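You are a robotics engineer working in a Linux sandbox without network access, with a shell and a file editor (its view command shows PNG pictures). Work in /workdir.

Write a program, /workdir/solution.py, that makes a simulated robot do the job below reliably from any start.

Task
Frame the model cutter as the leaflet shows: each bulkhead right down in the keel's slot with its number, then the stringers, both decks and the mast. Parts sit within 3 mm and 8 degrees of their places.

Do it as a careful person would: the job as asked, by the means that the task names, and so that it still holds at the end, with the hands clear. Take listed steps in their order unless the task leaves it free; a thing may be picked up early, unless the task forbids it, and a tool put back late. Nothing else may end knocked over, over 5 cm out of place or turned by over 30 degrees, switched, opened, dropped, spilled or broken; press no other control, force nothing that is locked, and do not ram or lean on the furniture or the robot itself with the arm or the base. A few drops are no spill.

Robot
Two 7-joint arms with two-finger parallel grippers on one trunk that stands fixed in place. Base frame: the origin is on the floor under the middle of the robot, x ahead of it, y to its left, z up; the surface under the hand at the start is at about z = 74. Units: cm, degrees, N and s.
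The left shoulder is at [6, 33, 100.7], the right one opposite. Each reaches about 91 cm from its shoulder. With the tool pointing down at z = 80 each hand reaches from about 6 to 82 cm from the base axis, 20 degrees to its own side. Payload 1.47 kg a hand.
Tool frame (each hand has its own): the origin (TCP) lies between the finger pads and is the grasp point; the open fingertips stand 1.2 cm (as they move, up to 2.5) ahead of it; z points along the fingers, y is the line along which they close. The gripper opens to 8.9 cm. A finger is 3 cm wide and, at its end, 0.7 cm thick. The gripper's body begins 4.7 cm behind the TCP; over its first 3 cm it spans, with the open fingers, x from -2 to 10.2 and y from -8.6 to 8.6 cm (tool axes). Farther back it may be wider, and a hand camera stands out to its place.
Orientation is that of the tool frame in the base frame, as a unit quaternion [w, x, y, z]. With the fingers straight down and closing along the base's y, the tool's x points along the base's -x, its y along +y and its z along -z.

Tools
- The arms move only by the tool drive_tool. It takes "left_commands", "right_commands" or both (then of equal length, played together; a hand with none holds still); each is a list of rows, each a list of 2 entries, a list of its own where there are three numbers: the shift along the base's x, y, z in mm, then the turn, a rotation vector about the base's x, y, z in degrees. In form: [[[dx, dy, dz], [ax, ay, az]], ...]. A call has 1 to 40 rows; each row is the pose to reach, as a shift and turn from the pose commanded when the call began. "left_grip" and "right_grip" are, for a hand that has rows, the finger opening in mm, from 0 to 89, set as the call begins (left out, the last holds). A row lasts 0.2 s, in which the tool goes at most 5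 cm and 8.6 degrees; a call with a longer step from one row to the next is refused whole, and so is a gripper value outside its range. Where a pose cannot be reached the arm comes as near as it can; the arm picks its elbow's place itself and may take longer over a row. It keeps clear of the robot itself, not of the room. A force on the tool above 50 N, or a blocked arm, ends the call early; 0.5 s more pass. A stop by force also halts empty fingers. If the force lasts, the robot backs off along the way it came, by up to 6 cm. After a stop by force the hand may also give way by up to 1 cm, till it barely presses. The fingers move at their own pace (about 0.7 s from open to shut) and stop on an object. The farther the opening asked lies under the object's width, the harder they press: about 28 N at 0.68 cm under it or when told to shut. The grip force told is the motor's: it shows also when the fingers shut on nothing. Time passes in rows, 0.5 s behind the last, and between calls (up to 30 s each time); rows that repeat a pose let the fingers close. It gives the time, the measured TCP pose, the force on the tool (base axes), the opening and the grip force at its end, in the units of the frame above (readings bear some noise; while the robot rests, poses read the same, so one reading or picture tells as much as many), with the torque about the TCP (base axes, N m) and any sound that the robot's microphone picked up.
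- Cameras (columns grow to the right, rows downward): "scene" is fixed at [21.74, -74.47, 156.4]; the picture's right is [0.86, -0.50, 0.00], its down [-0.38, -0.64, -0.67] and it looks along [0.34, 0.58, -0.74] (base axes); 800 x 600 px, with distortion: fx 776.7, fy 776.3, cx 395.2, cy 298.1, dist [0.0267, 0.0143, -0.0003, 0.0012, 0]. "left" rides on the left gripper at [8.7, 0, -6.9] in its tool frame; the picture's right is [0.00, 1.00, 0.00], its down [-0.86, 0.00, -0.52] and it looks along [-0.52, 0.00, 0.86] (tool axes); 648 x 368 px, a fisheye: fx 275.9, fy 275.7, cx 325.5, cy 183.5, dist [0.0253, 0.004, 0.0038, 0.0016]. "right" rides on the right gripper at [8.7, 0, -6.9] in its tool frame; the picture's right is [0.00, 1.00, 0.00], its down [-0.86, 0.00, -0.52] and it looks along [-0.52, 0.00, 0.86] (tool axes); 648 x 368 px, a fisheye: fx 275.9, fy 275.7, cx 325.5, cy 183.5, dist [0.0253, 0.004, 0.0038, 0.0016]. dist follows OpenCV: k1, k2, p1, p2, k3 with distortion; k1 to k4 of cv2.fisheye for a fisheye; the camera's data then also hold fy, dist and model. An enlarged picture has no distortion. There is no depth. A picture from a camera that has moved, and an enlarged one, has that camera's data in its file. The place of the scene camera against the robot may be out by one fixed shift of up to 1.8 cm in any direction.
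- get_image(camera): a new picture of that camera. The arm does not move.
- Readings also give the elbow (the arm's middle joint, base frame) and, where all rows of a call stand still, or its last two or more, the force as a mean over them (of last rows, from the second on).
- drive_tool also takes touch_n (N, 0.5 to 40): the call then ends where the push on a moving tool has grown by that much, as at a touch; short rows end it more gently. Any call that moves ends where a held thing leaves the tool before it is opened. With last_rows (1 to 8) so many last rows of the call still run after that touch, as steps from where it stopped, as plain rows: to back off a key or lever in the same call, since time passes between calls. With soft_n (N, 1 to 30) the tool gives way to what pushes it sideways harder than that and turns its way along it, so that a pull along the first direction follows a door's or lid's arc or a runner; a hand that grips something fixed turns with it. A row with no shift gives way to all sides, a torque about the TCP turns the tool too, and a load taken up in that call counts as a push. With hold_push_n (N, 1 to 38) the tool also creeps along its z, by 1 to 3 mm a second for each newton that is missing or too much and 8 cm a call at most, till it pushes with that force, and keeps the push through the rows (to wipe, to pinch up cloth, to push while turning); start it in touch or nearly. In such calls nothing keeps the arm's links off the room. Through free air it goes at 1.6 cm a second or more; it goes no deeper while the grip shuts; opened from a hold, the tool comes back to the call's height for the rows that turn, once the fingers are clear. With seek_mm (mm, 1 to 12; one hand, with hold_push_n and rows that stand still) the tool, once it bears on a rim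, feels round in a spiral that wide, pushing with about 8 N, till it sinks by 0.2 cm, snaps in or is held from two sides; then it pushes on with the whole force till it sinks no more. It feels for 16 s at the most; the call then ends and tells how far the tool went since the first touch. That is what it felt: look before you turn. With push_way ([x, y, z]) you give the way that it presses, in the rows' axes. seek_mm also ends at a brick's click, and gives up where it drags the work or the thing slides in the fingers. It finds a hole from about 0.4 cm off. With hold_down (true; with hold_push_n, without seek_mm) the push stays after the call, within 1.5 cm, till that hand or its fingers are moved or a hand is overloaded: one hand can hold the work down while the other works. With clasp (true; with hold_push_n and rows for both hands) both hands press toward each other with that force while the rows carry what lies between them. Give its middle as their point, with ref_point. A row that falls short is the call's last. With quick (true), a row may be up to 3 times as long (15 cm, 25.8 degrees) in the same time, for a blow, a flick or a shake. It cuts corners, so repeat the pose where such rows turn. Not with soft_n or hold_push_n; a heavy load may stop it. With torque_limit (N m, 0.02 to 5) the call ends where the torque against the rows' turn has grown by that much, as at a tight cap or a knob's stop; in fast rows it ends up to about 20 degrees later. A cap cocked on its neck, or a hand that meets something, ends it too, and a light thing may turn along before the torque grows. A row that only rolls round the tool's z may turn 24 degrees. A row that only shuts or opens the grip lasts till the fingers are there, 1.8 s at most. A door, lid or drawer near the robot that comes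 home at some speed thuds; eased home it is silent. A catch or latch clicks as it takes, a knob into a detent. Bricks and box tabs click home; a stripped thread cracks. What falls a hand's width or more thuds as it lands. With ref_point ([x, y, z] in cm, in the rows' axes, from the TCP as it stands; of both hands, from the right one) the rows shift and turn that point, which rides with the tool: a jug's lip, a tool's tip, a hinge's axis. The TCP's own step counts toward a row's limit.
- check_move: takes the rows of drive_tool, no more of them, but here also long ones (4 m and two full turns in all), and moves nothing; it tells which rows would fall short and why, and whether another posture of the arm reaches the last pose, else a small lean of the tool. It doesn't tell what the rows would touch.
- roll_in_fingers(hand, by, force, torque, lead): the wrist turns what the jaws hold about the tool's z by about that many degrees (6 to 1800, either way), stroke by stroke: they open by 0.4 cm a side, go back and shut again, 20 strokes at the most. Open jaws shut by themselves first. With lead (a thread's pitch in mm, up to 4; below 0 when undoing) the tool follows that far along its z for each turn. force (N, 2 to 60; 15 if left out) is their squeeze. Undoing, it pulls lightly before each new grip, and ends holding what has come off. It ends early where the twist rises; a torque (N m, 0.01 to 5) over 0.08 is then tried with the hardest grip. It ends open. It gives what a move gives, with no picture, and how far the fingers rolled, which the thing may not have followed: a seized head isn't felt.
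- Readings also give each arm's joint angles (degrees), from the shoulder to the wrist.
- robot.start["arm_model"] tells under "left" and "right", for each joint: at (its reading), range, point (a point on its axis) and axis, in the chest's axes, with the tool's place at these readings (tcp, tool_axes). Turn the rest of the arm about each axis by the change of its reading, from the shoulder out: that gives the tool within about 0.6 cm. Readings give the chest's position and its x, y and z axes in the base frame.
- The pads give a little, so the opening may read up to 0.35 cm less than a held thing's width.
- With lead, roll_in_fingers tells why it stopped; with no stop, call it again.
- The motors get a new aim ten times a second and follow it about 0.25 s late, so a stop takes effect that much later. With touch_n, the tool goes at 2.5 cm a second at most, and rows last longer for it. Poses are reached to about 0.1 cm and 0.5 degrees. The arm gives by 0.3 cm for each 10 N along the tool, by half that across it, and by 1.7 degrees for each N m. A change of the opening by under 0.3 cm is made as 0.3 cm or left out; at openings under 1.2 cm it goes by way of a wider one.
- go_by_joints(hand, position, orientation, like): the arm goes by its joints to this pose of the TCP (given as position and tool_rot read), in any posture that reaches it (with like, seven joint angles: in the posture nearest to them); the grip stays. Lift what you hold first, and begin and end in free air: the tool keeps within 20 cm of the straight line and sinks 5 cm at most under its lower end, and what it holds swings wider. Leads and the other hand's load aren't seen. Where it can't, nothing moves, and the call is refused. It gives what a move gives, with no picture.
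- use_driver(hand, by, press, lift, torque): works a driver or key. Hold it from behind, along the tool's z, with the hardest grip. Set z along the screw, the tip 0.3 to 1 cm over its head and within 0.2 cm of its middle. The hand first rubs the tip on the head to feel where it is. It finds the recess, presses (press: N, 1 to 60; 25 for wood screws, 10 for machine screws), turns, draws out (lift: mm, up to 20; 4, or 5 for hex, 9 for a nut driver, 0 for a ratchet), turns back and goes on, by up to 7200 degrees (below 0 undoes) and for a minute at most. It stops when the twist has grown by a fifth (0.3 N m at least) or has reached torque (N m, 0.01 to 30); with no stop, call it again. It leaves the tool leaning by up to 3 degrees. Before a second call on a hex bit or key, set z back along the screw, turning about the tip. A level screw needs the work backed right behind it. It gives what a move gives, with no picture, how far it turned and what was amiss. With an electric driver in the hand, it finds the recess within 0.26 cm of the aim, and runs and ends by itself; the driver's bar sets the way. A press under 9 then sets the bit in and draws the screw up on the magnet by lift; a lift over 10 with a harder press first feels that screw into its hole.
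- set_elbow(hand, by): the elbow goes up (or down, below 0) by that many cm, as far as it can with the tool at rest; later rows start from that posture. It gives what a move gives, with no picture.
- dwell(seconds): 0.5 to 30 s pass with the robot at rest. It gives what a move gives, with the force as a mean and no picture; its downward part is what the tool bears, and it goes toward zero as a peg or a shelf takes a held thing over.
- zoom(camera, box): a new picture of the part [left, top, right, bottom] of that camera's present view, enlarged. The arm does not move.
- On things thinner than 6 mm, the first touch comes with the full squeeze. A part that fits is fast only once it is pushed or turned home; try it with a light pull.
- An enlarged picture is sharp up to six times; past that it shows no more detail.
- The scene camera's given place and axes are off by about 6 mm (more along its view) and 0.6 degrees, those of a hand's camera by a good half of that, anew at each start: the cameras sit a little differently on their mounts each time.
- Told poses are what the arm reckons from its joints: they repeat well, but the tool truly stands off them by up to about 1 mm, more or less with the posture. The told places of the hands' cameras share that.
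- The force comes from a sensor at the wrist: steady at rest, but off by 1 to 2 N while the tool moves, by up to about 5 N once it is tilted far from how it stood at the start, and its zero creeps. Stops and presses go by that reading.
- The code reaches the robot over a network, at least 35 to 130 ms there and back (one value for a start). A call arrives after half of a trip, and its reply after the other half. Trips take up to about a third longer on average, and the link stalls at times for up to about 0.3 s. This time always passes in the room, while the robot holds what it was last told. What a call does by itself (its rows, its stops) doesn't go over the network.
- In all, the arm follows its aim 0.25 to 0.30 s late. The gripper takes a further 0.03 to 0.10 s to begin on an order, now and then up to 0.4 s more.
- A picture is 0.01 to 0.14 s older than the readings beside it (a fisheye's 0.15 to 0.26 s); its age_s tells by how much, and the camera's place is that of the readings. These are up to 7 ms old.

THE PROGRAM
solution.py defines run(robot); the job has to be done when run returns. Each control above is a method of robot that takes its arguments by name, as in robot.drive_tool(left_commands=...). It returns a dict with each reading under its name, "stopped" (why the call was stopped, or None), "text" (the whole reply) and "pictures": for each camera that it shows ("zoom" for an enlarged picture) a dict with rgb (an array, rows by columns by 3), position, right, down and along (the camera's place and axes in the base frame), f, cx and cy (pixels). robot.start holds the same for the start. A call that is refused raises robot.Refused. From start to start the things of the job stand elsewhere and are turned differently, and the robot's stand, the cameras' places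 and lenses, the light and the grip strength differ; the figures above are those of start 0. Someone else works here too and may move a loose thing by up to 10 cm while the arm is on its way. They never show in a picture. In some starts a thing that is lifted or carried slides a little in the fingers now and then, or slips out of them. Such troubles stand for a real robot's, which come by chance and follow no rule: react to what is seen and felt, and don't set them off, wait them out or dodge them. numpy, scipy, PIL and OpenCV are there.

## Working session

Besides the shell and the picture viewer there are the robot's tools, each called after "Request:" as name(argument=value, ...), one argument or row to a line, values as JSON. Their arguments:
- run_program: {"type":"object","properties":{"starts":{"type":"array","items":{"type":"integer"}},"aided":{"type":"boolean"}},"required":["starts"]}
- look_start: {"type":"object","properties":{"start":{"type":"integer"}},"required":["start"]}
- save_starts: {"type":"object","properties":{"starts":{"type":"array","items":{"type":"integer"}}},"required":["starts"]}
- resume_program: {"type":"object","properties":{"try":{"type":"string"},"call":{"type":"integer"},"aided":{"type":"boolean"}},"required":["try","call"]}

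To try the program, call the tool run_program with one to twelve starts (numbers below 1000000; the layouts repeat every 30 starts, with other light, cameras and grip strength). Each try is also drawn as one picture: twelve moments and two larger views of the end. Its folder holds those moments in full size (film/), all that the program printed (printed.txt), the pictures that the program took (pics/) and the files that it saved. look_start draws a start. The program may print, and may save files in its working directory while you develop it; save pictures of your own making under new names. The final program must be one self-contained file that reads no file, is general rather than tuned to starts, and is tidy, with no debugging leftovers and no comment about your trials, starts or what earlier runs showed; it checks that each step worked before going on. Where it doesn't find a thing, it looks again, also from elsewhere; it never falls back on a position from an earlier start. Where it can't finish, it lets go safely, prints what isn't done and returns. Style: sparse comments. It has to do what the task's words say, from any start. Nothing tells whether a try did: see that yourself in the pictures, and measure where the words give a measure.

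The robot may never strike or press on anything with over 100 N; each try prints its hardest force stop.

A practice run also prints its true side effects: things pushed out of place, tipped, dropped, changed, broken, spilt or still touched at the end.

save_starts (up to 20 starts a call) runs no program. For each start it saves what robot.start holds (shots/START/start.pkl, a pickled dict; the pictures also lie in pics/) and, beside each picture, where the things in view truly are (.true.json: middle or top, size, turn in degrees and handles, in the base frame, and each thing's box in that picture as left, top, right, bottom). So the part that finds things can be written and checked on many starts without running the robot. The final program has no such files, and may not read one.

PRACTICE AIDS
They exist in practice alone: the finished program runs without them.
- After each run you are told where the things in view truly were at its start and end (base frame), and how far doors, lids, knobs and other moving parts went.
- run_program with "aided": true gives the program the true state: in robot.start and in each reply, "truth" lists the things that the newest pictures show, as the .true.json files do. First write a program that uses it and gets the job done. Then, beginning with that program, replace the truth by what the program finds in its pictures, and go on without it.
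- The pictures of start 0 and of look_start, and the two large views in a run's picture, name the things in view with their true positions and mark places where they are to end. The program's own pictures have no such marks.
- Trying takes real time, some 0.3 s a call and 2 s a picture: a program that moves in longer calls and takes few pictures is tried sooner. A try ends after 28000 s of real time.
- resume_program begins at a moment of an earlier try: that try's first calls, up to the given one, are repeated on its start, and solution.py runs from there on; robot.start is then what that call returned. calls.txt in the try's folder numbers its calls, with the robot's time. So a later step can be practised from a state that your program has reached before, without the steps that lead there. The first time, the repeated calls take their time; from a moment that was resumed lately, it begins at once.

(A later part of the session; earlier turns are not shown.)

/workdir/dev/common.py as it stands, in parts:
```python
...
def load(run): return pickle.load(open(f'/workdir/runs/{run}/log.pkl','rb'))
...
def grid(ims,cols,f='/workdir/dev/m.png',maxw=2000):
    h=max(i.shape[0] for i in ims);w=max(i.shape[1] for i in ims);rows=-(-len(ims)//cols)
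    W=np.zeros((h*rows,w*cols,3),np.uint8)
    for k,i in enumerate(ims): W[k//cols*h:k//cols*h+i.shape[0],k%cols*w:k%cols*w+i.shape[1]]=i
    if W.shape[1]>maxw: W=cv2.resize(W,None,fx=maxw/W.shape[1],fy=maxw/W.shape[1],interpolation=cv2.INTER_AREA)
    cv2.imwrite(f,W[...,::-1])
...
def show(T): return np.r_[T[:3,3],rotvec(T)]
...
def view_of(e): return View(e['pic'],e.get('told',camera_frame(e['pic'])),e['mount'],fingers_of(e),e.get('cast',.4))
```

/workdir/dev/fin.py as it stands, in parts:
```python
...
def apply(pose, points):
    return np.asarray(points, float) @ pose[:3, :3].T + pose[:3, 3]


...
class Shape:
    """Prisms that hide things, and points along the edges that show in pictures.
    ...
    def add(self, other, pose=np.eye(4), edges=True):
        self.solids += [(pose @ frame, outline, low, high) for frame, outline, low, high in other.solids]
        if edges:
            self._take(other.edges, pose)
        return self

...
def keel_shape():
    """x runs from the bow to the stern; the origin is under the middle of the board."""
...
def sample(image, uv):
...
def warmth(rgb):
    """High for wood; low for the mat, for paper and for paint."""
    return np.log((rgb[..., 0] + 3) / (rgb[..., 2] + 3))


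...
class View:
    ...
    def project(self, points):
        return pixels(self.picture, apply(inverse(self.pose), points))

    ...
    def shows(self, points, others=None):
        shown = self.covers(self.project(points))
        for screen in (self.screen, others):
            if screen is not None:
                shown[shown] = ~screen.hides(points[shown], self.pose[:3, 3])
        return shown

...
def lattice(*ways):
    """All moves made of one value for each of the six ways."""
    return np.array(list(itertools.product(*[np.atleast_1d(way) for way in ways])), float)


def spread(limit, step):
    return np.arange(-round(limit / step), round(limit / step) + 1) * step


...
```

Request:
run_program(
  starts=[88,72,99,100,101,102,103,104,105,107,108,109],
)

```text
start 88: the program ran to its end; ended at 1022 s after 476 calls; force stops 0; side effects: none; picture: runs/035_start88/film.png
truly, at the start (base frame, cm): cutter keel middle [60.4, -14.6, 78.6], turned -93.0 degrees; number one bulkhead middle [36.0, -12.5, 77.6], turned -85.0 degrees; number two bulkhead middle [45.5, -11.6, 78.1], turned -85.0 degrees; number three bulkhead middle [39.7, -0.3, 78.0], turned -85.0 degrees; number four bulkhead middle [41.8, -23.8, 78.0], turned -85.0 degrees; number five bulkhead middle [46.6, -23.3, 78.0], turned -85.0 degrees; number six bulkhead middle [34.9, -0.7, 78.0], turned -85.0 degrees; number seven bulkhead middle [44.4, 0.2, 77.9], turned -85.0 degrees; number eight bulkhead middle [37.1, -24.2, 78.1], turned -85.0 degrees; number nine bulkhead middle [40.7, -12.0, 77.5], turned -85.0 degrees; stringer middle [62.2, 18.3, 74.7], turned -158.0 degrees; stringer middle [62.6, -41.4, 74.7], turned -6.0 degrees; pointed fore deck middle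 [46.1, 13.5, 74.9], turned 173.0 degrees; blunt aft deck middle [38.4, -39.5, 74.9], turned -115.0 degrees; wooden mast middle [47.3, -30.5, 82.3], turned 95.0 degrees; bulkhead rack middle [40.9, -13.5, 75.7], turned -85.0 degrees
truly, at the end (base frame, cm): cutter keel middle [60.4, -14.6, 78.6], turned -93.0 degrees; number one bulkhead middle [61.1, 1.3, 80.4], turned 177.0 degrees; number two bulkhead middle [61.0, -2.7, 80.4], turned 177.0 degrees; number three bulkhead middle [60.8, -6.7, 80.0], turned 178.0 degrees; number four bulkhead middle [60.6, -10.6, 80.0], turned -2.0 degrees; number five bulkhead middle [60.4, -14.6, 80.0], turned -2.0 degrees; number six bulkhead middle [60.2, -18.6, 80.0], turned 178.0 degrees; number seven bulkhead middle [60.0, -22.6, 80.0], turned 178.0 degrees; number eight bulkhead middle [59.8, -26.6, 80.5], turned 177.0 degrees; number nine bulkhead middle [59.7, -30.6, 80.4], turned -3.0 degrees; stringer middle [57.6, -14.6, 83.2], turned 87.0 degrees; stringer middle [63.2, -14.9, 83.2], turned -93.0 degrees; pointed fore deck middle [61.1, 0.2, 84.1], turned -93.0 degrees; blunt aft deck middle [59.7, -29.3, 84.1], turned -93.0 degrees; wooden mast middle [60.4, -12.7, 88.5], turned 177.0 degrees; safety goggles middle [15.0, -65.0, 98.7], turned -180.0 degrees
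the fore deck was not as it had been
the cutter is framed
103 pics 111 s cpu

start 72: the program ran to its end; ended at 946 s after 465 calls; force stops 0; side effects: none; picture: runs/035_start72/film.png
truly, at the start (base frame, cm): cutter keel middle [58.7, -18.6, 78.6], turned -91.0 degrees; number one bulkhead middle [31.8, -19.3, 77.6], turned -91.0 degrees; number two bulkhead middle [41.4, -19.5, 78.1], turned -91.0 degrees; number three bulkhead middle [36.8, -7.6, 78.0], turned -91.0 degrees; number four bulkhead middle [36.4, -31.2, 78.0], turned -91.0 degrees; number five bulkhead middle [41.2, -31.3, 78.0], turned -91.0 degrees; number six bulkhead middle [32.0, -7.5, 78.0], turned -91.0 degrees; number seven bulkhead middle [41.6, -7.7, 77.9], turned -91.0 degrees; number eight bulkhead middle [31.6, -31.1, 78.1], turned -91.0 degrees; number nine bulkhead middle [36.6, -19.4, 77.5], turned -91.0 degrees; stringer middle [65.5, 13.2, 74.7], turned 7.0 degrees; stringer middle [49.5, -46.8, 74.7], turned -152.0 degrees; pointed fore deck middle [36.0, 10.6, 74.9], turned 67.0 degrees; blunt aft deck middle [31.7, -48.1, 74.9], turned 107.0 degrees; wooden mast middle [41.0, -38.5, 82.3], turned 89.0 degrees; mast middle [44.4, 19.8, 80.5], turned -90.0 degrees
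truly, at the end (base frame, cm): cutter keel middle [58.7, -18.6, 78.6], turned -91.0 degrees; number one bulkhead middle [59.0, -2.6, 80.4], turned -1.0 degrees; number two bulkhead middle [58.9, -6.6, 80.4], turned -1.0 degrees; number three bulkhead middle [58.8, -10.6, 80.0], turned 179.0 degrees; number four bulkhead middle [58.8, -14.6, 80.0], turned -1.0 degrees; number five bulkhead middle [58.7, -18.6, 80.0], turned -1.0 degrees; number six bulkhead middle [58.6, -22.6, 80.0], turned -1.0 degrees; number seven bulkhead middle [58.6, -26.6, 80.0], turned -1.0 degrees; number eight bulkhead middle [58.5, -30.6, 80.5], turned 179.0 degrees; number nine bulkhead middle [58.4, -34.6, 80.4], turned 179.0 degrees; stringer middle [61.5, -18.6, 83.2], turned 89.0 degrees; stringer middle [55.9, -18.5, 83.2], turned 89.0 degrees; pointed fore deck middle [59.0, -3.7, 84.1], turned -91.0 degrees; blunt aft deck middle [58.5, -33.3, 84.1], turned -91.0 degrees; wooden mast middle [58.7, -16.5, 88.5], turned 179.0 degrees; funnel middle [36.3, 42.7, 76.7], turned 90.0 degrees
the second stringer was not as it had been
the cutter is framed
103 pics 102 s cpu

start 99: the program ran to its end; ended at 948 s after 465 calls; force stops 0; side effects: none; picture: runs/035_start99/film.png
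truly, at the start (base frame, cm): cutter keel middle [57.6, -12.7, 78.6], turned -84.0 degrees; number one bulkhead middle [35.0, -10.7, 77.6], turned -90.0 degrees; number two bulkhead middle [44.6, -10.7, 78.1], turned -90.0 degrees; number three bulkhead middle [39.8, 1.1, 78.0], turned -90.0 degrees; number four bulkhead middle [39.8, -22.5, 78.0], turned -90.0 degrees; number five bulkhead middle [44.6, -22.5, 78.0], turned -90.0 degrees; number six bulkhead middle [35.0, 1.1, 78.0], turned -90.0 degrees; number seven bulkhead middle [44.6, 1.1, 77.9], turned -90.0 degrees; number eight bulkhead middle [35.0, -22.5, 78.1], turned -90.0 degrees; number nine bulkhead middle [39.8, -10.7, 77.5], turned -90.0 degrees; stringer middle [53.4, 18.3, 74.7], turned 16.0 degrees; stringer middle [54.0, -39.1, 74.7], turned -3.0 degrees; pointed fore deck middle [37.1, 14.9, 74.9], turned 107.0 degrees; blunt aft deck middle [36.7, -39.7, 74.9], turned -146.0 degrees; wooden mast middle [44.6, -29.7, 82.3], turned 90.0 degrees; mast middle [44.4, 29.8, 80.5], turned -90.0 degrees
truly, at the end (base frame, cm): cutter keel middle [57.6, -12.7, 78.6], turned -84.0 degrees; number one bulkhead middle [55.9, 3.2, 80.4], turned -174.0 degrees; number two bulkhead middle [56.3, -0.7, 80.4], turned -174.0 degrees; number three bulkhead middle [56.7, -4.7, 80.0], turned -174.0 degrees; number four bulkhead middle [57.1, -8.7, 80.0], turned 6.0 degrees; number five bulkhead middle [57.6, -12.7, 80.0], turned 6.0 degrees; number six bulkhead middle [58.0, -16.6, 80.0], turned 6.0 degrees; number seven bulkhead middle [58.4, -20.6, 80.0], turned 6.0 degrees; number eight bulkhead middle [58.9, -24.6, 80.5], turned -174.0 degrees; number nine bulkhead middle [59.3, -28.6, 80.4],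 turned 6.0 degrees; stringer middle [60.3, -12.3, 83.2], turned -84.0 degrees; stringer middle [54.8, -13.0, 83.2], turned 96.0 degrees; pointed fore deck middle [56.0, 2.2, 84.1], turned -84.0 degrees; blunt aft deck middle [59.1, -27.3, 84.1], turned -84.0 degrees; wooden mast middle [57.3, -10.7, 88.5], turned -174.0 degrees; funnel middle [36.3, 52.7, 76.7], turned 90.0 degrees
the aft deck was not as it had been
the cutter is framed
98 pics 106 s cpu

start 100: the program ran to its end; ended at 1008 s after 497 calls; force stops 0; side effects: none; picture: runs/035_start100/film.png
truly, at the start (base frame, cm): cutter keel middle [56.9, -9.9, 78.6], turned -92.0 degrees; number one bulkhead middle [31.2, -10.9, 77.6], turned -97.0 degrees; number two bulkhead middle [40.7, -12.0, 78.1], turned -97.0 degrees; number three bulkhead middle [37.4, 0.3, 78.0], turned -97.0 degrees; number four bulkhead middle [34.5, -23.2, 78.0], turned -97.0 degrees; number five bulkhead middle [39.3, -23.7, 78.0], turned -97.0 degrees; number six bulkhead middle [32.6, 0.9, 78.0], turned -97.0 degrees; number seven bulkhead middle [42.1, -0.3, 77.9], turned -97.0 degrees; number eight bulkhead middle [29.7, -22.6, 78.1], turned -97.0 degrees; number nine bulkhead middle [35.9, -11.4, 77.5], turned -97.0 degrees; stringer middle [55.4, 21.4, 74.7], turned 26.0 degrees; stringer middle [63.3, -41.9, 74.7], turned -175.0 degrees; pointed fore deck middle [39.2, 16.2, 74.9], turned -120.0 degrees; blunt aft deck middle [39.4, -39.5, 74.9], turned 112.0 degrees; wooden mast middle [38.4, -30.9, 82.3], turned 83.0 degrees; mast middle [44.4, 29.8, 80.5], turned -90.0 degrees
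truly, at the end (base frame, cm): cutter keel middle [56.9, -9.9, 78.6], turned -92.0 degrees; number one bulkhead middle [57.4, 6.1, 80.4], turned -2.0 degrees; number two bulkhead middle [57.3, 2.1, 80.4], turned -2.0 degrees; number three bulkhead middle [57.2, -1.9, 80.0], turned 179.0 degrees; number four bulkhead middle [57.0, -5.9, 80.0], turned -2.0 degrees; number five bulkhead middle [56.9, -9.9, 80.0], turned -1.0 degrees; number six bulkhead middle [56.8, -13.9, 80.0], turned 178.0 degrees; number seven bulkhead middle [56.6, -17.9, 80.0], turned 178.0 degrees; number eight bulkhead middle [56.5, -21.9, 80.5], turned -2.0 degrees; number nine bulkhead middle [56.3, -25.9, 80.4], turned 178.0 degrees; stringer middle [54.1, -9.9, 83.2], turned 88.0 degrees; stringer middle [59.7, -10.0, 83.2], turned -92.0 degrees; pointed fore deck middle [57.4, 4.9, 84.1], turned -92.0 degrees; blunt aft deck middle [56.4, -24.6, 84.1], turned -92.0 degrees; wooden mast middle [57.0, -7.9, 88.5], turned 178.0 degrees; funnel middle [36.3, 52.7, 76.7], turned 90.0 degrees
the first stringer was not as it had been
the cutter is framed
110 pics 112 s cpu

start 101: the program ran to its end; ended at 952 s after 469 calls; force stops 0; side effects: none; picture: runs/035_start101/film.png
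truly, at the start (base frame, cm): cutter keel middle [61.8, -12.2, 78.6], turned -96.0 degrees; number one bulkhead middle [35.2, -10.2, 77.6], turned -97.0 degrees; number two bulkhead middle [44.8, -11.3, 78.1], turned -97.0 degrees; number three bulkhead middle [41.4, 1.0, 78.0], turned -97.0 degrees; number four bulkhead middle [38.7, -22.5, 78.0], turned -97.0 degrees; number five bulkhead middle [43.4, -23.0, 78.0], turned -97.0 degrees; number six bulkhead middle [36.6, 1.5, 78.0], turned -97.0 degrees; number seven bulkhead middle [46.1, 0.4, 77.9], turned -97.0 degrees; number eight bulkhead middle [33.9, -21.9, 78.1], turned -97.0 degrees; number nine bulkhead middle [40.0, -10.8, 77.5], turned -97.0 degrees; stringer middle [58.1, 15.4, 74.7], turned 6.0 degrees; stringer middle [68.5, -40.3, 74.7], turned 1.0 degrees; pointed fore deck middle [38.7, 16.7, 74.9], turned 154.0 degrees; blunt aft deck middle [40.4, -38.6, 74.9], turned 99.0 degrees; wooden mast middle [42.6, -30.2, 82.3], turned 83.0 degrees; mast middle [49.4, 29.8, 80.5], turned -90.0 degrees
truly, at the end (base frame, cm): cutter keel middle [61.8, -12.2, 78.6], turned -96.0 degrees; number one bulkhead middle [63.6, 3.7, 80.4], turned -6.0 degrees; number two bulkhead middle [63.1, -0.3, 80.4], turned -6.0 degrees; number three bulkhead middle [62.7, -4.2, 80.0], turned 173.0 degrees; number four bulkhead middle [62.3, -8.2, 80.0], turned -7.0 degrees; number five bulkhead middle [61.8, -12.2, 80.0], turned -7.0 degrees; number six bulkhead middle [61.4, -16.2, 80.0], turned 173.0 degrees; number seven bulkhead middle [60.9, -20.2, 80.0], turned 173.0 degrees; number eight bulkhead middle [60.5, -24.1, 80.5], turned -6.0 degrees; number nine bulkhead middle [60.1, -28.1, 80.4], turned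 174.0 degrees; stringer middle [64.6, -12.6, 83.2], turned 83.0 degrees; stringer middle [59.0, -11.9, 83.2], turned -97.0 degrees; pointed fore deck middle [63.5, 2.6, 84.1], turned -96.0 degrees; blunt aft deck middle [60.3, -26.8, 84.1], turned -96.0 degrees; wooden mast middle [62.0, -10.2, 88.5], turned 177.0 degrees; safety goggles middle [15.0, -65.0, 98.7], turned -180.0 degrees
the fore deck was not lifted: stopped in row 9 (left hand): the held thing left the tool; the commanded pose is now the measured one
the cutter is framed
102 pics 89 s cpu

start 102: the program ran to its end; ended at 1822 s after 775 calls; force stops 0; side effects: none; picture: runs/035_start102/film.png
truly, at the start (base frame, cm): cutter keel middle [58.7, -18.6, 78.6], turned -91.0 degrees; number one bulkhead middle [31.8, -19.3, 77.6], turned -91.0 degrees; number two bulkhead middle [41.4, -19.5, 78.1], turned -91.0 degrees; number three bulkhead middle [36.8, -7.6, 78.0], turned -91.0 degrees; number four bulkhead middle [36.4, -31.2, 78.0], turned -91.0 degrees; number five bulkhead middle [41.2, -31.3, 78.0], turned -91.0 degrees; number six bulkhead middle [32.0, -7.5, 78.0], turned -91.0 degrees; number seven bulkhead middle [41.6, -7.7, 77.9], turned -91.0 degrees; number eight bulkhead middle [31.6, -31.1, 78.1], turned -91.0 degrees; number nine bulkhead middle [36.6, -19.4, 77.5], turned -91.0 degrees; stringer middle [65.5, 13.2, 74.7], turned 7.0 degrees; stringer middle [49.5, -46.8, 74.7], turned -152.0 degrees; pointed fore deck middle [36.0, 10.6, 74.9], turned 67.0 degrees; blunt aft deck middle [31.7, -48.1, 74.9], turned 107.0 degrees; wooden mast middle [41.0, -38.5, 82.3], turned 89.0 degrees; bulkhead rack middle [36.5, -20.9, 75.7], turned -91.0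 degrees
truly, at the end (base frame, cm): cutter keel middle [58.7, -18.6, 78.6], turned -91.0 degrees; number one bulkhead middle [59.0, -2.6, 80.4], turned -1.0 degrees; number two bulkhead middle [58.9, -6.6, 80.4], turned -1.0 degrees; number three bulkhead middle [58.8, -10.6, 80.0], turned 178.0 degrees; number four bulkhead middle [58.8, -14.6, 80.0], turned -1.0 degrees; number five bulkhead middle [58.7, -18.6, 80.0], turned 0.0 degrees; number six bulkhead middle [58.6, -22.6, 80.0], turned -1.0 degrees; number seven bulkhead middle [58.6, -26.6, 80.0], turned -1.0 degrees; number eight bulkhead middle [58.5, -30.6, 80.5], turned 179.0 degrees; number nine bulkhead middle [58.5, -34.6, 80.4], turned 179.0 degrees; stringer middle [61.5, -18.7, 83.2], turned 89.0 degrees; stringer middle [55.9, -18.5, 83.2], turned 89.0 degrees; pointed fore deck middle [59.0, -3.7, 84.1], turned -91.0 degrees; blunt aft deck middle [58.5, -33.3, 84.1], turned -91.0 degrees; wooden mast middle [58.7, -16.6, 88.5], turned 134.0 degrees; funnel middle [36.3, 42.7, 76.7], turned 90.0 degrees
the bulkhead 5 was not lifted: stopped in row 6 (right hand): the held thing left the tool; the commanded pose is now the measured one
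the right arm did not get to its goal
the bulkhead 7 has to wait for the other bulkheads
the robot refused a move: it found no way there; nothing moved
the robot refused a move: it found no way there; nothing moved
the robot refused a move: it found no way there; nothing moved
the right arm did not get to its goal
the cutter is framed
167 pics 333 s cpu

start 103: the program ran to its end; ended at 883 s after 442 calls; force stops 0; side effects: none; picture: runs/035_start103/film.png
truly, at the start (base frame, cm): cutter keel middle [57.7, -8.3, 78.6], turned 89.0 degrees; number one bulkhead middle [31.8, -11.8, 77.6], turned -80.0 degrees; number two bulkhead middle [41.3, -10.1, 78.1], turned -80.0 degrees; number three bulkhead middle [34.4, 0.6, 78.0], turned -80.0 degrees; number four bulkhead middle [38.6, -22.6, 78.0], turned -80.0 degrees; number five bulkhead middle [43.4, -21.7, 78.0], turned -80.0 degrees; number six bulkhead middle [29.7, -0.2, 78.0], turned -80.0 degrees; number seven bulkhead middle [39.2, 1.5, 77.9], turned -80.0 degrees; number eight bulkhead middle [33.9, -23.5, 78.1], turned -80.0 degrees; number nine bulkhead middle [36.5, -11.0, 77.5], turned -80.0 degrees; stringer middle [50.6, 21.4, 74.7], turned -161.0 degrees; stringer middle [48.5, -39.7, 74.7], turned -160.0 degrees; pointed fore deck middle [33.6, 22.3, 74.9], turned 165.0 degrees; blunt aft deck middle [31.5, -38.2, 74.9], turned -76.0 degrees; wooden mast middle [44.6, -28.8, 82.3], turned 100.0 degrees; mast middle [44.4, 29.8, 80.5], turned -90.0 degrees
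truly, at the end (base frame, cm): cutter keel middle [57.7, -8.3, 78.6], turned 89.0 degrees; number one bulkhead middle [57.3, -24.3, 80.4], turned 179.0 degrees; number two bulkhead middle [57.4, -20.3, 80.4], turned -1.0 degrees; number three bulkhead middle [57.5, -16.3, 80.0], turned 178.0 degrees; number four bulkhead middle [57.6, -12.3, 80.0], turned -1.0 degrees; number five bulkhead middle [57.7, -8.2, 80.0], turned -2.0 degrees; number six bulkhead middle [57.8, -4.3, 80.0], turned 179.0 degrees; number seven bulkhead middle [57.9, -0.2, 80.0], turned 178.0 degrees; number eight bulkhead middle [58.0, 3.8, 80.5], turned -1.0 degrees; number nine bulkhead middle [58.1, 7.7, 80.4], turned -2.0 degrees; stringer middle [60.5, -8.3, 83.2], turned -91.0 degrees; stringer middle [54.9, -8.3, 83.2], turned 89.0 degrees; pointed fore deck middle [57.4, -23.1, 84.1], turned 89.0 degrees; blunt aft deck middle [58.1, 6.5, 84.1], turned 89.0 degrees; wooden mast middle [57.6, -10.2, 88.5], turned 176.0 degrees; funnel middle [36.3, 52.7, 76.7], turned 90.0 degrees
the cutter is framed
98 pics 83 s cpu

start 104: the program ran to its end; ended at 900 s after 427 calls; force stops 0; side effects: none; picture: runs/035_start104/film.png
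truly, at the start (base frame, cm): cutter keel middle [69.3, -9.2, 78.6], turned -87.0 degrees; number one bulkhead middle [46.4, -9.6, 77.6], turned -88.0 degrees; number two bulkhead middle [56.0, -9.2, 78.1], turned -88.0 degrees; number three bulkhead middle [50.7, 2.4, 78.0], turned -88.0 degrees; number four bulkhead middle [51.7, -21.2, 78.0], turned -88.0 degrees; number five bulkhead middle [56.5, -21.0, 78.0], turned -88.0 degrees; number six bulkhead middle [45.9, 2.2, 78.0], turned -88.0 degrees; number seven bulkhead middle [55.5, 2.6, 77.9], turned -88.0 degrees; number eight bulkhead middle [46.9, -21.4, 78.1], turned -88.0 degrees; number nine bulkhead middle [51.2, -9.4, 77.5], turned -88.0 degrees; stringer middle [65.1, 19.9, 74.7], turned 27.0 degrees; stringer middle [77.0, -35.2, 74.7], turned -178.0 degrees; pointed fore deck middle [43.7, 16.8, 74.9], turned 61.0 degrees; blunt aft deck middle [42.2, -40.0, 74.9], turned -105.0 degrees; wooden mast middle [56.8, -28.2, 82.3], turned 92.0 degrees; bulkhead rack middle [51.2, -10.8, 75.7], turned -88.0 degrees
truly, at the end (base frame, cm): cutter keel middle [69.3, -9.2, 78.6], turned -87.0 degrees; number one bulkhead middle [68.5, 6.7, 80.4], turned -177.0 degrees; number two bulkhead middle [68.7, 2.7, 80.4], turned -177.0 degrees; number three bulkhead middle [68.9, -1.3, 80.0], turned -177.0 degrees; number four bulkhead middle [69.1, -5.2, 80.0], turned 3.0 degrees; number five bulkhead middle [69.3, -9.3, 80.0], turned 3.0 degrees; number six bulkhead middle [69.5, -13.2, 80.0], turned -177.0 degrees; number seven bulkhead middle [69.8, -17.2, 80.0], turned 3.0 degrees; number eight bulkhead middle [70.0, -21.2, 80.5], turned -177.0 degrees; number nine bulkhead middle [70.2, -25.2,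 80.4], turned 3.0 degrees; stringer middle [72.1, -9.0, 83.2], turned 93.0 degrees; stringer middle [66.6, -9.3, 83.2], turned -87.0 degrees; pointed fore deck middle [68.6, 5.7, 84.1], turned -87.0 degrees; blunt aft deck middle [70.1, -23.9, 84.1], turned -87.0 degrees; wooden mast middle [69.2, -7.2, 88.5], turned 93.0 degrees; safety goggles middle [20.0, -65.0, 98.7], turned -180.0 degrees
the cutter is framed
87 pics 78 s cpu

start 105: the program ran to its end; ended at 1048 s after 514 calls; force stops 0; side effects: none; picture: runs/035_start105/film.png
truly, at the start (base frame, cm): cutter keel middle [57.2, -12.2, 78.6], turned -95.0 degrees; number one bulkhead middle [31.1, -14.8, 77.6], turned -91.0 degrees; number two bulkhead middle [40.7, -15.0, 78.1], turned -91.0 degrees; number three bulkhead middle [36.2, -3.1, 78.0], turned -91.0 degrees; number four bulkhead middle [35.6, -26.7, 78.0], turned -91.0 degrees; number five bulkhead middle [40.4, -26.8, 78.0], turned -91.0 degrees; number six bulkhead middle [31.4, -3.0, 78.0], turned -91.0 degrees; number seven bulkhead middle [41.0, -3.2, 77.9], turned -91.0 degrees; number eight bulkhead middle [30.8, -26.6, 78.1], turned -91.0 degrees; number nine bulkhead middle [35.9, -14.9, 77.5], turned -91.0 degrees; stringer middle [60.0, 18.9, 74.7], turned 9.0 degrees; stringer middle [59.6, -40.5, 74.7], turned 1.0 degrees; pointed fore deck middle [38.2, 11.6, 74.9], turned 147.0 degrees; blunt aft deck middle [34.5, -42.8, 74.9], turned 3.0 degrees; wooden mast middle [40.3, -34.0, 82.3], turned 89.0 degrees; mast middle [44.4, 29.8, 80.5], turned -90.0 degrees
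truly, at the end (base frame, cm): cutter keel middle [57.2, -12.2, 78.6], turned -95.0 degrees; number one bulkhead middle [58.6, 3.8, 80.4], turned -4.0 degrees; number two bulkhead middle [58.3, -0.2, 80.4], turned -5.0 degrees; number three bulkhead middle [57.9, -4.2, 80.0], turned 175.0 degrees; number four bulkhead middle [57.6, -8.2, 80.0], turned -5.0 degrees; number five bulkhead middle [57.2, -12.2, 80.0], turned -5.0 degrees; number six bulkhead middle [56.9, -16.2, 80.0], turned 175.0 degrees; number seven bulkhead middle [56.5, -20.1, 80.0], turned 173.0 degrees; number eight bulkhead middle [56.2, -24.1, 80.5], turned -5.0 degrees; number nine bulkhead middle [55.8, -28.1, 80.4], turned 175.0 degrees; stringer middle [60.0, -12.5, 83.2], turned -95.0 degrees; stringer middle [54.5, -11.9, 83.2], turned -95.0 degrees; pointed fore deck middle [58.5, 2.7, 84.1], turned -95.0 degrees; blunt aft deck middle [56.0, -26.8, 84.1], turned -95.0 degrees; wooden mast middle [57.4, -10.2, 88.5], turned 178.0 degrees; funnel middle [36.3, 52.7, 76.7], turned 90.0 degrees
the first stringer was not lifted: stopped in row 7 (right hand): the held thing left the tool; the commanded pose is now the measured one
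the right arm did not get to its goal
the cutter is framed
116 pics 117 s cpu

start 107: the program ran to its end; ended at 1137 s after 544 calls; force stops 0; side effects: none; picture: runs/035_start107/film.png
truly, at the start (base frame, cm): cutter keel middle [61.9, -11.6, 78.6], turned -86.0 degrees; number one bulkhead middle [35.0, -10.1, 77.6], turned -90.0 degrees; number two bulkhead middle [44.6, -10.1, 78.1], turned -90.0 degrees; number three bulkhead middle [39.8, 1.7, 78.0], turned -90.0 degrees; number four bulkhead middle [39.8, -21.9, 78.0], turned -90.0 degrees; number five bulkhead middle [44.6, -21.9, 78.0], turned -90.0 degrees; number six bulkhead middle [35.0, 1.7, 78.0], turned -90.0 degrees; number seven bulkhead middle [44.6, 1.7, 77.9], turned -90.0 degrees; number eight bulkhead middle [35.0, -21.9, 78.1], turned -90.0 degrees; number nine bulkhead middle [39.8, -10.1, 77.5], turned -90.0 degrees; stringer middle [71.2, 15.8, 74.7], turned 167.0 degrees; stringer middle [56.3, -40.2, 74.7], turned 14.0 degrees; pointed fore deck middle [40.3, 17.0, 74.9], turned -6.0 degrees; blunt aft deck middle [38.2, -39.4, 74.9], turned 0.0 degrees; wooden mast middle [44.6, -29.1, 82.3], turned 90.0 degrees; mast middle [49.4, 29.8, 80.5], turned -90.0 degrees
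truly, at the end (base frame, cm): cutter keel middle [61.9, -11.6, 78.6], turned -86.0 degrees; number one bulkhead middle [61.0, 4.4, 80.4], turned -177.0 degrees; number two bulkhead middle [61.2, 0.4, 80.4], turned 4.0 degrees; number three bulkhead middle [61.5, -3.6, 80.0], turned -176.0 degrees; number four bulkhead middle [61.7, -7.6, 80.0], turned 4.0 degrees; number five bulkhead middle [62.0, -11.6, 80.0], turned 4.0 degrees; number six bulkhead middle [62.2, -15.6, 80.0], turned -176.0 degrees; number seven bulkhead middle [62.5, -19.6, 80.0], turned 4.0 degrees; number eight bulkhead middle [62.7, -23.6, 80.5], turned -176.0 degrees; number nine bulkhead middle [63.0, -27.5, 80.4], turned 4.0 degrees; stringer middle [59.2, -11.8, 83.2], turned 94.0 degrees; stringer middle [64.8, -11.5, 83.2], turned 94.0 degrees; pointed fore deck middle [61.1, 3.3, 84.1], turned -86.0 degrees; blunt aft deck middle [62.8, -26.3, 84.1], turned -87.0 degrees; wooden mast middle [61.8, -9.6, 88.5], turned -179.0 degrees; safety goggles middle [15.0, -65.0, 98.7], turned -180.0 degrees
the right arm did not get to its goal
the right arm did not get to its goal
the cutter is framed
121 pics 151 s cpu

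start 108: the program ran to its end; ended at 984 s after 455 calls; force stops 0; side effects: none; picture: runs/035_start108/film.png
truly, at the start (base frame, cm): cutter keel middle [70.0, -10.8, 78.6], turned -89.0 degrees; number one bulkhead middle [44.9, -9.1, 77.6], turned -95.0 degrees; number two bulkhead middle [54.4, -10.0, 78.1], turned -95.0 degrees; number three bulkhead middle [50.7, 2.2, 78.0], turned -95.0 degrees; number four bulkhead middle [48.6, -21.3, 78.0], turned -95.0 degrees; number five bulkhead middle [53.4, -21.7, 78.0], turned -95.0 degrees; number six bulkhead middle [45.9, 2.6, 78.0], turned -95.0 degrees; number seven bulkhead middle [55.5, 1.8, 77.9], turned -95.0 degrees; number eight bulkhead middle [43.8, -20.9, 78.1], turned -95.0 degrees; number nine bulkhead middle [49.6, -9.5, 77.5], turned -95.0 degrees; stringer middle [60.0, 17.8, 74.7], turned 160.0 degrees; stringer middle [61.2, -39.2, 74.7], turned -27.0 degrees; pointed fore deck middle [43.8, 15.2, 74.9], turned -118.0 degrees; blunt aft deck middle [43.8, -36.2, 74.9], turned -89.0 degrees; wooden mast middle [52.7, -28.9, 82.3], turned 85.0 degrees; bulkhead rack middle [49.5, -11.0, 75.7], turned -95.0 degrees
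truly, at the end (base frame, cm): cutter keel middle [70.0, -10.8, 78.6], turned -89.0 degrees; number one bulkhead middle [69.6, 5.2, 80.4], turned -179.0 degrees; number two bulkhead middle [69.7, 1.2, 80.4], turned -179.0 degrees; number three bulkhead middle [69.8, -2.8, 80.0], turned -179.0 degrees; number four bulkhead middle [69.9, -6.9, 80.0], turned 1.0 degrees; number five bulkhead middle [70.0, -10.8, 80.0], turned 1.0 degrees; number six bulkhead middle [70.1, -14.8, 80.0], turned -179.0 degrees; number seven bulkhead middle [70.2, -18.8, 80.0], turned 1.0 degrees; number eight bulkhead middle [70.3, -22.8, 80.5], turned -179.0 degrees; number nine bulkhead middle [70.4, -26.8, 80.4], turned 1.0 degrees; stringer middle [67.3, -10.9, 83.2], turned -89.0 degrees; stringer middle [72.8, -10.8, 83.2], turned 91.0 degrees; pointed fore deck middle [69.7, 4.0, 84.1], turned -89.0 degrees; blunt aft deck middle [70.4, -25.5, 84.1], turned -89.0 degrees; wooden mast middle [70.0, -8.8, 88.5], turned 95.0 degrees; safety goggles middle [20.0, -65.0, 98.7], turned -180.0 degrees
the fore deck was not as it had been
the cutter is framed
95 pics 109 s cpu

start 109: the program ran to its end; ended at 974 s after 487 calls; force stops 0; side effects: none; picture: runs/035_start109/film.png
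truly, at the start (base frame, cm): cutter keel middle [62.4, -9.3, 78.6], turned -87.0 degrees; number one bulkhead middle [38.3, -10.1, 77.6], turned -90.0 degrees; number two bulkhead middle [47.9, -10.1, 78.1], turned -90.0 degrees; number three bulkhead middle [43.1, 1.7, 78.0], turned -90.0 degrees; number four bulkhead middle [43.2, -21.9, 78.0], turned -90.0 degrees; number five bulkhead middle [48.0, -21.9, 78.0], turned -90.0 degrees; number six bulkhead middle [38.3, 1.7, 78.0], turned -90.0 degrees; number seven bulkhead middle [47.9, 1.7, 77.9], turned -90.0 degrees; number eight bulkhead middle [38.4, -21.9, 78.1], turned -90.0 degrees; number nine bulkhead middle [43.1, -10.1, 77.5], turned -90.0 degrees; stringer middle [54.7, 19.1, 74.7], turned -6.0 degrees; stringer middle [65.0, -39.7, 74.7], turned 173.0 degrees; pointed fore deck middle [39.2, 13.1, 74.9], turned -175.0 degrees; blunt aft deck middle [48.4, -38.3, 74.9], turned 169.0 degrees; wooden mast middle [48.0, -29.1, 82.3], turned 90.0 degrees; bulkhead rack middle [43.1, -11.6, 75.7], turned -90.0 degrees
truly, at the end (base frame, cm): cutter keel middle [62.4, -9.3, 78.6], turned -87.0 degrees; number one bulkhead middle [61.4, 6.6, 80.4], turned 4.0 degrees; number two bulkhead middle [61.7, 2.6, 80.4], turned 3.0 degrees; number three bulkhead middle [61.9, -1.4, 80.0], turned -177.0 degrees; number four bulkhead middle [62.1, -5.3, 80.0], turned 3.0 degrees; number five bulkhead middle [62.4, -9.3, 80.0], turned 3.0 degrees; number six bulkhead middle [62.6, -13.3, 80.0], turned -177.0 degrees; number seven bulkhead middle [62.9, -17.3, 80.0], turned 3.0 degrees; number eight bulkhead middle [63.1, -21.3, 80.5], turned -177.0 degrees; number nine bulkhead middle [63.4, -25.3, 80.4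], turned -177.0 degrees; stringer middle [65.2, -9.1, 83.2], turned -86.0 degrees; stringer middle [59.6, -9.5, 83.2], turned -86.0 degrees; pointed fore deck middle [61.5, 5.5, 84.1], turned -86.0 degrees; blunt aft deck middle [63.3, -24.0, 84.1], turned -86.0 degrees; wooden mast middle [62.3, -7.4, 88.5], turned 174.0 degrees; safety goggles middle [15.0, -65.0, 98.7], turned -180.0 degrees
the cutter is framed
108 pics 99 s cpu
```

```bash
cd /workdir; grep -h cast runs/035_*/notes.txt | awk '{printf "%s ",$4}'; echo; grep -v "held\|  keel\| spot\|  rack\|  stand\|locate\|grasp False" runs/035_start102/notes.txt | sed -n 14,110p | cut -c1-200
```

```text
0.37306106 0.34484035 0.4797848 0.40536743 0.3739286 0.326572 0.4579174 0.4316181 0.39940616 0.34804457 0.4857259 0.48835182 0.34838402 0.30667233 0.3563462 0.35114145 0.4186223 0.48653167 0.0414398 0.3001491 0.2627249 0.25583208 0.32273358 0.27923915 
[31 206] PICK bulkhead 3 right 0.00 0.50 [0 0 -0.89 180 -0 -0] 0.00
[34 253]   push [0 0] 1.35 [0.03 0 1.36 -0.05 0.15 0.06] [0 0 0.2]
[34 263]   press [-0.01 0.06 -0.1 0.13 -0.18 -0.13]
[35 266] SEATED bulkhead 3 0.83 [-0.01 0 0.01 -0.01 0.1 -0.15] True
[35 266] PICK bulkhead 4 right 1.47 0.50 [0 0 1.21 0 -180 0] 0.00
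[38 304]   push [0 0] 0.85 [-0.01 0.03 0.85 0 -0.2 0.22] [-0.2 0 0.3]
[38 314]   press [-0.06 0 -0.11 0 0.04 0.11]
[39 317] SEATED bulkhead 4 0.86 [-0 0.01 0 0.01 -0.09 -0.16] True
[39 317] PICK bulkhead 5 right 1.47 0.50 [0 0 1.21 0 -180 0] 0.00
[43 354]   identify bulkhead 5 2 0.89 [41.22 -31.4 81.17 0.01 -0.01 -90.69]
[43 354] PICK bulkhead 5 right 1.47 0.50 [0 0 1.21 0 -180 0] 0.00
[47 386] measure bulkhead 5 0.95 0.91 (0.81 163) (0.89 375) [-0.02 0 -0.66 0.22 -0.07 -0.22] True True
[49 410]   push [0 0] 0.25 [0.01 0.01 0.2 -0.03 0.12 0.28] [0.3 0 0.3]
[49 419]   press [-0.01 0.06 -0.1 0 -0.07 0]
[50 422] SEATED bulkhead 5 0.85 [0 -0.02 0.01 -0 -0.1 0.03] True
[50 422] PICK bulkhead 6 right 0.00 0.50 [0 0 -0.89 180 -0 -0] 0.05
[53 467]   push [0 0] 1.35 [-0.03 -0.02 1.39 0.09 -0.01 0.2] [0.1 0.3 0.5]
[53 476]   press [0.06 -0.04 -0.11 0.1 -0.16 0.12]
[54 479] SEATED bulkhead 6 0.83 [0 0.01 0 -0.01 -0.02 0.01] True
[54 479] PICK bulkhead 7 right 0.00 0.50 [0 0 -0.89 180 -0 -0] 0.05
[55 505] TROUBLE the right arm did not get to its goal
[58 521]   identify bulkhead 7 3 0 False
[58 521]   identify bulkhead 7 39 0.87 [44.65 -14.41 74.24 -74.77 -59.24 59.12]
[61 557]   identify bulkhead 7 2 0.84 [44.65 -14.41 74.23 -75.05 -59.48 59.12]
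[61 557] PUSH bulkhead 7 T (155 14) 2 [47.25 -21.5 76.67 -126.02 128.53 0] [47.63 -2.4 76.67 -126.02 128.53 0]
[61 586]   pushed 1.28 17.82 [0.2 0.1 0.3]
[64 609]   identify bulkhead 7 2 0.87 [44.84 -13.48 74.22 -76.33 -57.23 56.89]
[64 609] PUSH bulkhead 7 G (72 6) 2 [47.68 -6.75 76.67 128.51 126.04 -0] [47.35 -23.85 76.67 128.51 126.04 -0]
[64 642]   pushed 17.13 0.04 [0.1 0.1 0.4]
[67 666]   identify bulkhead 7 2 0 False
[67 666]   identify bulkhead 7 38 0.88 [45.53 -30.53 74.23 79.91 -48.85 -48.79]
[70 696]   identify bulkhead 7 3 0.85 [45.56 -30.56 74.23 80.1 -49.01 -48.57]
[70 696] PUSH bulkhead 7 G (62 9) 0 [49.73 -24.44 76.6 29.93 177.49 -0] [49.05 -26.42 76.6 29.93 177.49 -0]
[70 722]   pushed 2.10 0.03 [0.4 -0.1 0.1]
[73 746]   identify bulkhead 7 2 0 False
[73 746]   identify bulkhead 7 38 0.84 [45.23 -32.06 74.22 81.19 -47.01 -46.51]
[73 746] TROUBLE the bulkhead 7 has to wait for the other bulkheads
[73 746] PICK bulkhead 8 right 0.00 0.50 [0 0 -0.89 0 -180 0] 0.04
[76 802]   push [0 0] 1.35 [-0.06 -0 1.39 -0.1 -0.05 0.07] [-0.2 -0.1 2.4]
[76 811]   press [0.05 0.01 -0.29 0.12 0.16 -0.13]
[77 814] SEATED bulkhead 8 0.85 [0.01 0 0.01 0.02 -0.01 -0.1] True
[77 814] PICK bulkhead 9 right 0.49 0.50 [0 0 -0.19 0 -180 0] 0.04
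[80 852]   push [0 0] 0.85 [0 0 0.77 0.25 0.1 0.14] [0.4 0.3 0.4]
[80 862]   press [0.03 0.02 -0.1 -0.24 0.18 -0.18]
[81 865] SEATED bulkhead 9 0.89 [0.01 -0.02 0.01 -0 0.03 0.07] True
[82 871] SEATED bulkhead 1 0.91 [0 -0 0 -0.03 -0.02 -0.08] True
[82 871] SEATED bulkhead 2 0.89 [0.01 -0.01 0.01 -0.08 -0.03 -0.01] True
[82 871] SEATED bulkhead 3 0.90 [-0.01 0.01 0.01 0.02 0.1 -0.14] True
[83 876] SEATED bulkhead 4 0.84 [-0.01 0.01 0 -0.02 -0.14 -0.16] True
[83 876] SEATED bulkhead 5 0.89 [-0 -0.01 0.01 0.01 -0.06 2.57] True
[83 876] SEATED bulkhead 6 0.86 [0 -0 0.01 0.01 -0.06 0.01] True
[84 882] SEATED bulkhead 8 0.87 [0.01 0.01 0 -0 0.07 -0.09] True
[84 882] SEATED bulkhead 9 0.90 [0.01 -0 -0 -0.03 0 0.02] True
[84 882] PUSH bulkhead 7 G (25 6) 2 [48.1 -37.26 76.67 -131.42 123 0] [47.83 -33.17 76.67 -131.42 123 0]
[84 908]   pushed 4.07 0.03 [0.4 0.1 0.3]
[87 931]   identify bulkhead 7 2 0.09 [45.38 -32.29 74.22 81.86 -45.47 -43.21]
[87 931]   identify bulkhead 7 38 0.84 [45 -28.4 74.21 -54.54 -88.98 88.58]
[87 931] PUSH bulkhead 7 G (45 10) 2 [47.6 -21.05 76.67 128.51 126.03 -0] [47.44 -29.15 76.67 128.51 126.03 -0]
[87 982]   pushed 8.10 0.02 [0.5 0.2 0.5]
[90 1006]   identify bulkhead 7 2 0 False
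[90 1006]   identify bulkhead 7 38 0.90 [45.53 -36.12 74.25 -47.92 -95.77 95.7]
[93 1047]   identify bulkhead 7 3 0.85 [45.55 -36.14 74.25 -47.83 -95.84 95.63]
[96 1068]   identify mast 2 0.99 [41.12 -38.52 74.81 0.18 -0.07 -91.17]
[96 1068] UNBLOCK mast
[97 1103] PICK bulkhead 7 right 5.57 6.63 [1.18 -1.72 -2.84 -89.44 -11.77 -11.77] 0.00
[98 1129] PASS bulkhead 7 0.00 0.50 [3.95 0 -0.42 155.88 -0 -90] [41.29 5.22 92.04 -43.48 -56.44 23.39]
[101 1143] measure bulkhead 7 0.94 0.95 (0.92 347) (0.63 262) [-0.42 0.02 -0.05 0.06 -2.57 -0.46] True True
[101 1143] PASS bulkhead 7 0.00 0.50 [-3.91 0 -0.44 -0 120 -0] [46.97 3.88 92.04 -32.09 65.94 -48.85]
[103 1196] detour the robot refused a move: it found no way there; nothing moved
[103 1200] TROUBLE the robot refused a move: it found no way there; nothing moved
[103 1200] detour the robot refused a move: it found no way there; nothing moved
[103 1202] TROUBLE the robot refused a move: it found no way there; nothing moved
[103 1202] detour the robot refused a move: it found no way there; nothing moved
[103 1204] TROUBLE the robot refused a move: it found no way there; nothing moved
[104 1232] SEATED bulkhead 1 0.94 [-0 -0.01 0 -0.03 -0 -0.06] True
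[104 1232] SEATED bulkhead 2 0.90 [0.01 -0.01 0.01 -0.04 -0.07 0] True
[104 1232] SEATED bulkhead 3 0.90 [-0.01 0.01 0.01 0.01 0.11 -0.12] True
[105 1237] SEATED bulkhead 4 0.85 [-0.01 0.01 0 -0.05 -0.11 -0.16] True
[105 1237] SEATED bulkhead 5 0.88 [-0 -0.01 0.01 -0.03 -0.02 2.56] True
[105 1237] SEATED bulkhead 6 0.89 [0 0 0.01 -0.01 -0.05 1.02] True
[106 1244] SEATED bulkhead 8 0.88 [0.01 0.01 0 -0.01 0.05 -0.07] True
[106 1244] SEATED bulkhead 9 0.88 [0.01 -0 -0 -0.02 0.01 0.01] True
[109 1262]   identify bulkhead 7 2 0 False
[109 1262]   identify bulkhead 7 38 0.90 [40.08 10.1 79.9 0.06 -40.53 -0.15]
[112 1296]   identify bulkhead 7 2 0.86 [40.08 10.08 79.9 0.09 -40.68 -0.09]
[112 1296] PICK bulkhead 7 right 0.00 0.50 [1.13 0 -0.74 173.87 -0 -46.59] 10.68
[116 1336] measure bulkhead 7 0.92 0.95 (0.98 110) (0.80 257) [0 -0.02 -0.02 -0.1 -0.17 0.05] True True
[118 1359]   push [0 0] 1.05 [0.04 0.02 1.08 -0.35 0.09 0.28] [0.3 1 0]
[119 1365] SEATED bulkhead 7 0.96 [0.01 0.01 0.01 -0.08 0.14 0.23] True
[120 1372] SEATED bulkhead 1 0.92 [-0 -0.01 0 0.01 -0.01 -0.1] True
[120 1372] SEATED bulkhead 2 0.90 [0.01 -0.01 0.01 -0.03 -0.05 -0] True
[120 1372] SEATED bulkhead 3 0.89 [-0.01 0.01 0.01 0.01 0.12 -0.13] True
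[121 1376] SEATED bulkhead 4 0.85 [-0.01 0.01 0 -0.03 -0.14 -0.17] True
[121 1376] SEATED bulkhead 5 0.88 [-0 -0.01 0.01 -0.01 -0.04 2.56] True
[121 1376] SEATED bulkhead 6 0.84 [0 0 0.01 0.01 -0.04 1.02] True
[122 1380] SEATED bulkhead 7 0.82 [0 -0.01 0 0.05 0.13 0.07] True
[122 1380] SEATED bulkhead 8 0.87 [0.01 0.01 0 0.03 0.06 -0.11] True
```

```bash
cd /workdir; awk '$2>1125 && $2<1235' runs/035_start102/calls.txt | cut -c1-100 | tr '\n' ';'; echo; grep "^\[\(9[7-9]\|10[0-4]\) " runs/035_start102/notes.txt | cut -c1-200; python3 - <<'E'
exec(open('/workdir/dev/common.py').read())
L=load('035_start102')
for i in (98,99,100,101,102,103,104):
    e=L[i]; print(i,e['tag'],e['hand'],e['time'],show(e['tool']),e['opening'],show(e['other'][0]),e['other'][1])
L=load('035_start72'); keel=keel_shape(); K=[x for x in L if x['tag']=='read_rack'][0]['world']['keel'][0]
board=lattice(spread(20, 1), (-3.2, -2.4, 2.4, 3.5, 5, 6), 1.5); ims=[]
for e in L:
    if e['tag']=='calibrate' and e['hand']=='left':
        m=[x['mount'] for x in L if x['hand']=='left'][-1]; v=view_of({**e,'mount':m}); p=apply(K,board); c=sample(v.rgb,v.project(p))[v.shows(p,Shape().add(keel,K))]
        ok=c[:,0]<=248; print(len(c),ok.sum(),np.median(c,0),np.percentile(warmth(c),[10,50,90]),np.percentile(warmth(c[ok]),[10,50,90])); ims.append(e['pic']['rgb'])
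grid(ims,4)
E
```

```text
469 1125.6 s drive_tool;470 1128.6 s drive_tool;471 1133.0 s drive_tool;472 1135.4 s go_by_joints;473 1137.9 s drive_tool;474 1138.0 s zoom;475 1141.9 s go_by_joints;476 1143.2 s drive_tool;477 1143.4 s zoom;478 1143.5 s zoom;479 1155.6 s go_by_joints;480 1156.9 s drive_tool;481 1158.0 s drive_tool;482 1161.9 s go_by_joints;483 1164.7 s drive_tool;484 1164.9 s zoom;485 1169.3 s go_by_joints;486 1170.6 s drive_tool;487 1171.7 s drive_tool;488 1171.9 s zoom;489 1174.8 s drive_tool;490 1179.0 s drive_tool;491 1180.5 s drive_tool;492 1181.8 s drive_tool;493 1185.3 s drive_tool;494 1188.1 s go_by_joints;495 1189.5 s drive_tool;496 1192.4 s drive_tool;497 1195.8 s go_by_joints;498 1197.2 s drive_tool;499 1198.8 s go_by_joints;500 1200.1 s drive_tool;501 1201.9 s drive_tool;502 1203.7 s drive_tool;503 1208.4 s go_by_joints;504 1213.1 s drive_tool;505 1217.5 s drive_tool;506 1219.2 s drive_tool;507 1221.0 s drive_tool;508 1222.3 s drive_tool;509 1225.7 s go_by_joints;510 1227.0 s drive_tool;511 1228.3 s drive_tool;512 1231.2 s go_by_joints;513 1232.5 s drive_tool;514 1232.7 s zoom;
[97 1075] locate mast 0.92 [-0.01 -0.05 0 -0.06 -0.13 -0.03] True
[97 1083] grasp False 0.80 0.80 [-0 -0.02 -0.13 0.21 0.14 -0.03] [0.7 0 0.7]
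[97 1103] PICK bulkhead 7 right 5.57 6.63 [1.18 -1.72 -2.84 -89.44 -11.77 -11.77] 0.00
[98 1115] locate bulkhead 7 0.89 [0.05 -0 -0.03 -0.07 -0 0.03] True
[98 1126] grasp False 6.63 6.52 [0.01 0.08 0.13 0.09 0.02 -0.01] [-1.7 -0.2 5.6]
[98 1129] PASS bulkhead 7 0.00 0.50 [3.95 0 -0.42 155.88 -0 -90] [41.29 5.22 92.04 -43.48 -56.44 23.39]
[99 1138] held bulkhead 7 0.28 [0.14 -0.08 -0.27 -0.02 0.08 -0.1] True
[101 1143] measure bulkhead 7 0.94 0.95 (0.92 347) (0.63 262) [-0.42 0.02 -0.05 0.06 -2.57 -0.46] True True
[101 1143] PASS bulkhead 7 0.00 0.50 [-3.91 0 -0.44 -0 120 -0] [46.97 3.88 92.04 -32.09 65.94 -48.85]
[102 1165] held bulkhead 7 0.89 [0 0 -0.02 -0.05 0.16 -0.02] True
[103 1172] locate bulkhead 7 0.89 [-0.01 -0.02 -0.02 -0.06 -0 -0.04] True
[103 1180] grasp False 0.50 0.52 [-0.01 0.02 -0.08 0.22 0.17 -0.02] [0.5 -0.3 -0.4]
[103 1196] detour the robot refused a move: it found no way there; nothing moved
[103 1200] TROUBLE the robot refused a move: it found no way there; nothing moved
[103 1200] detour the robot refused a move: it found no way there; nothing moved
[103 1202] TROUBLE the robot refused a move: it found no way there; nothing moved
[103 1202] detour the robot refused a move: it found no way there; nothing moved
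[103 1204] TROUBLE the robot refused a move: it found no way there; nothing moved
[104 1232] SEATED bulkhead 1 0.94 [-0 -0.01 0 -0.03 -0 -0.06] True
[104 1232] SEATED bulkhead 2 0.90 [0.01 -0.01 0.01 -0.04 -0.07 0] True
[104 1232] SEATED bulkhead 3 0.90 [-0.01 0.01 0.01 0.01 0.11 -0.12] True
98 locate right 1115.2 [ 47.04  -33.49   84.02   57.946 170.418   0.36 ] 8.84 [ 38.01   43.97  108.    179.771   0.18    0.   ] 8.88
99 hand_over right 1137.9 [  44.23     3.58    93.19  -114.063  -86.007  -35.261] 6.52 [ 38.01   43.97  108.    179.771   0.18    0.   ] 8.88
100 measure right 1143.2 [  44.24     3.58    93.19  -114.063  -86.007  -35.261] 6.52 [ 40.38   15.07  104.65   95.263 130.084 -18.396] 8.88
101 measure left 1143.2 [ 40.38   15.07  104.65   95.263 130.084 -18.396] 8.88 [  44.24     3.58    93.19  -114.063  -86.007  -35.261] 6.52
102 hand_over right 1164.7 [  43.96     1.7     91.67  -112.367   83.567    9.55 ] 6.52 [  37.99    44.01   107.95  -179.771   -0.      -0.   ] 8.88
103 locate left 1171.7 [  48.53    12.62    99.14   -35.074 -150.17    70.488] 8.88 [  43.96     1.69    91.67  -112.315   83.677    9.546] 6.52
104 review right 1232.5 [  54.49    -2.75    98.15   -48.365 -173.143    0.18 ] 8.88 [ 37.99   44.02  107.98  179.999  -0.36    0.36 ] 2.48
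88 88 [188.575 198.328 185.219] [-0.009  0.011  0.049] [-0.009  0.011  0.049]
132 132 [155.272 163.111 151.702] [-0.     0.028  0.087] [-0.     0.028  0.087]
79 79 [142.183 148.062 133.773] [0.044 0.064 0.087] [0.044 0.064 0.087]
165 165 [172.586 180.031 163.594] [0.021 0.044 0.074] [0.021 0.044 0.074]
```

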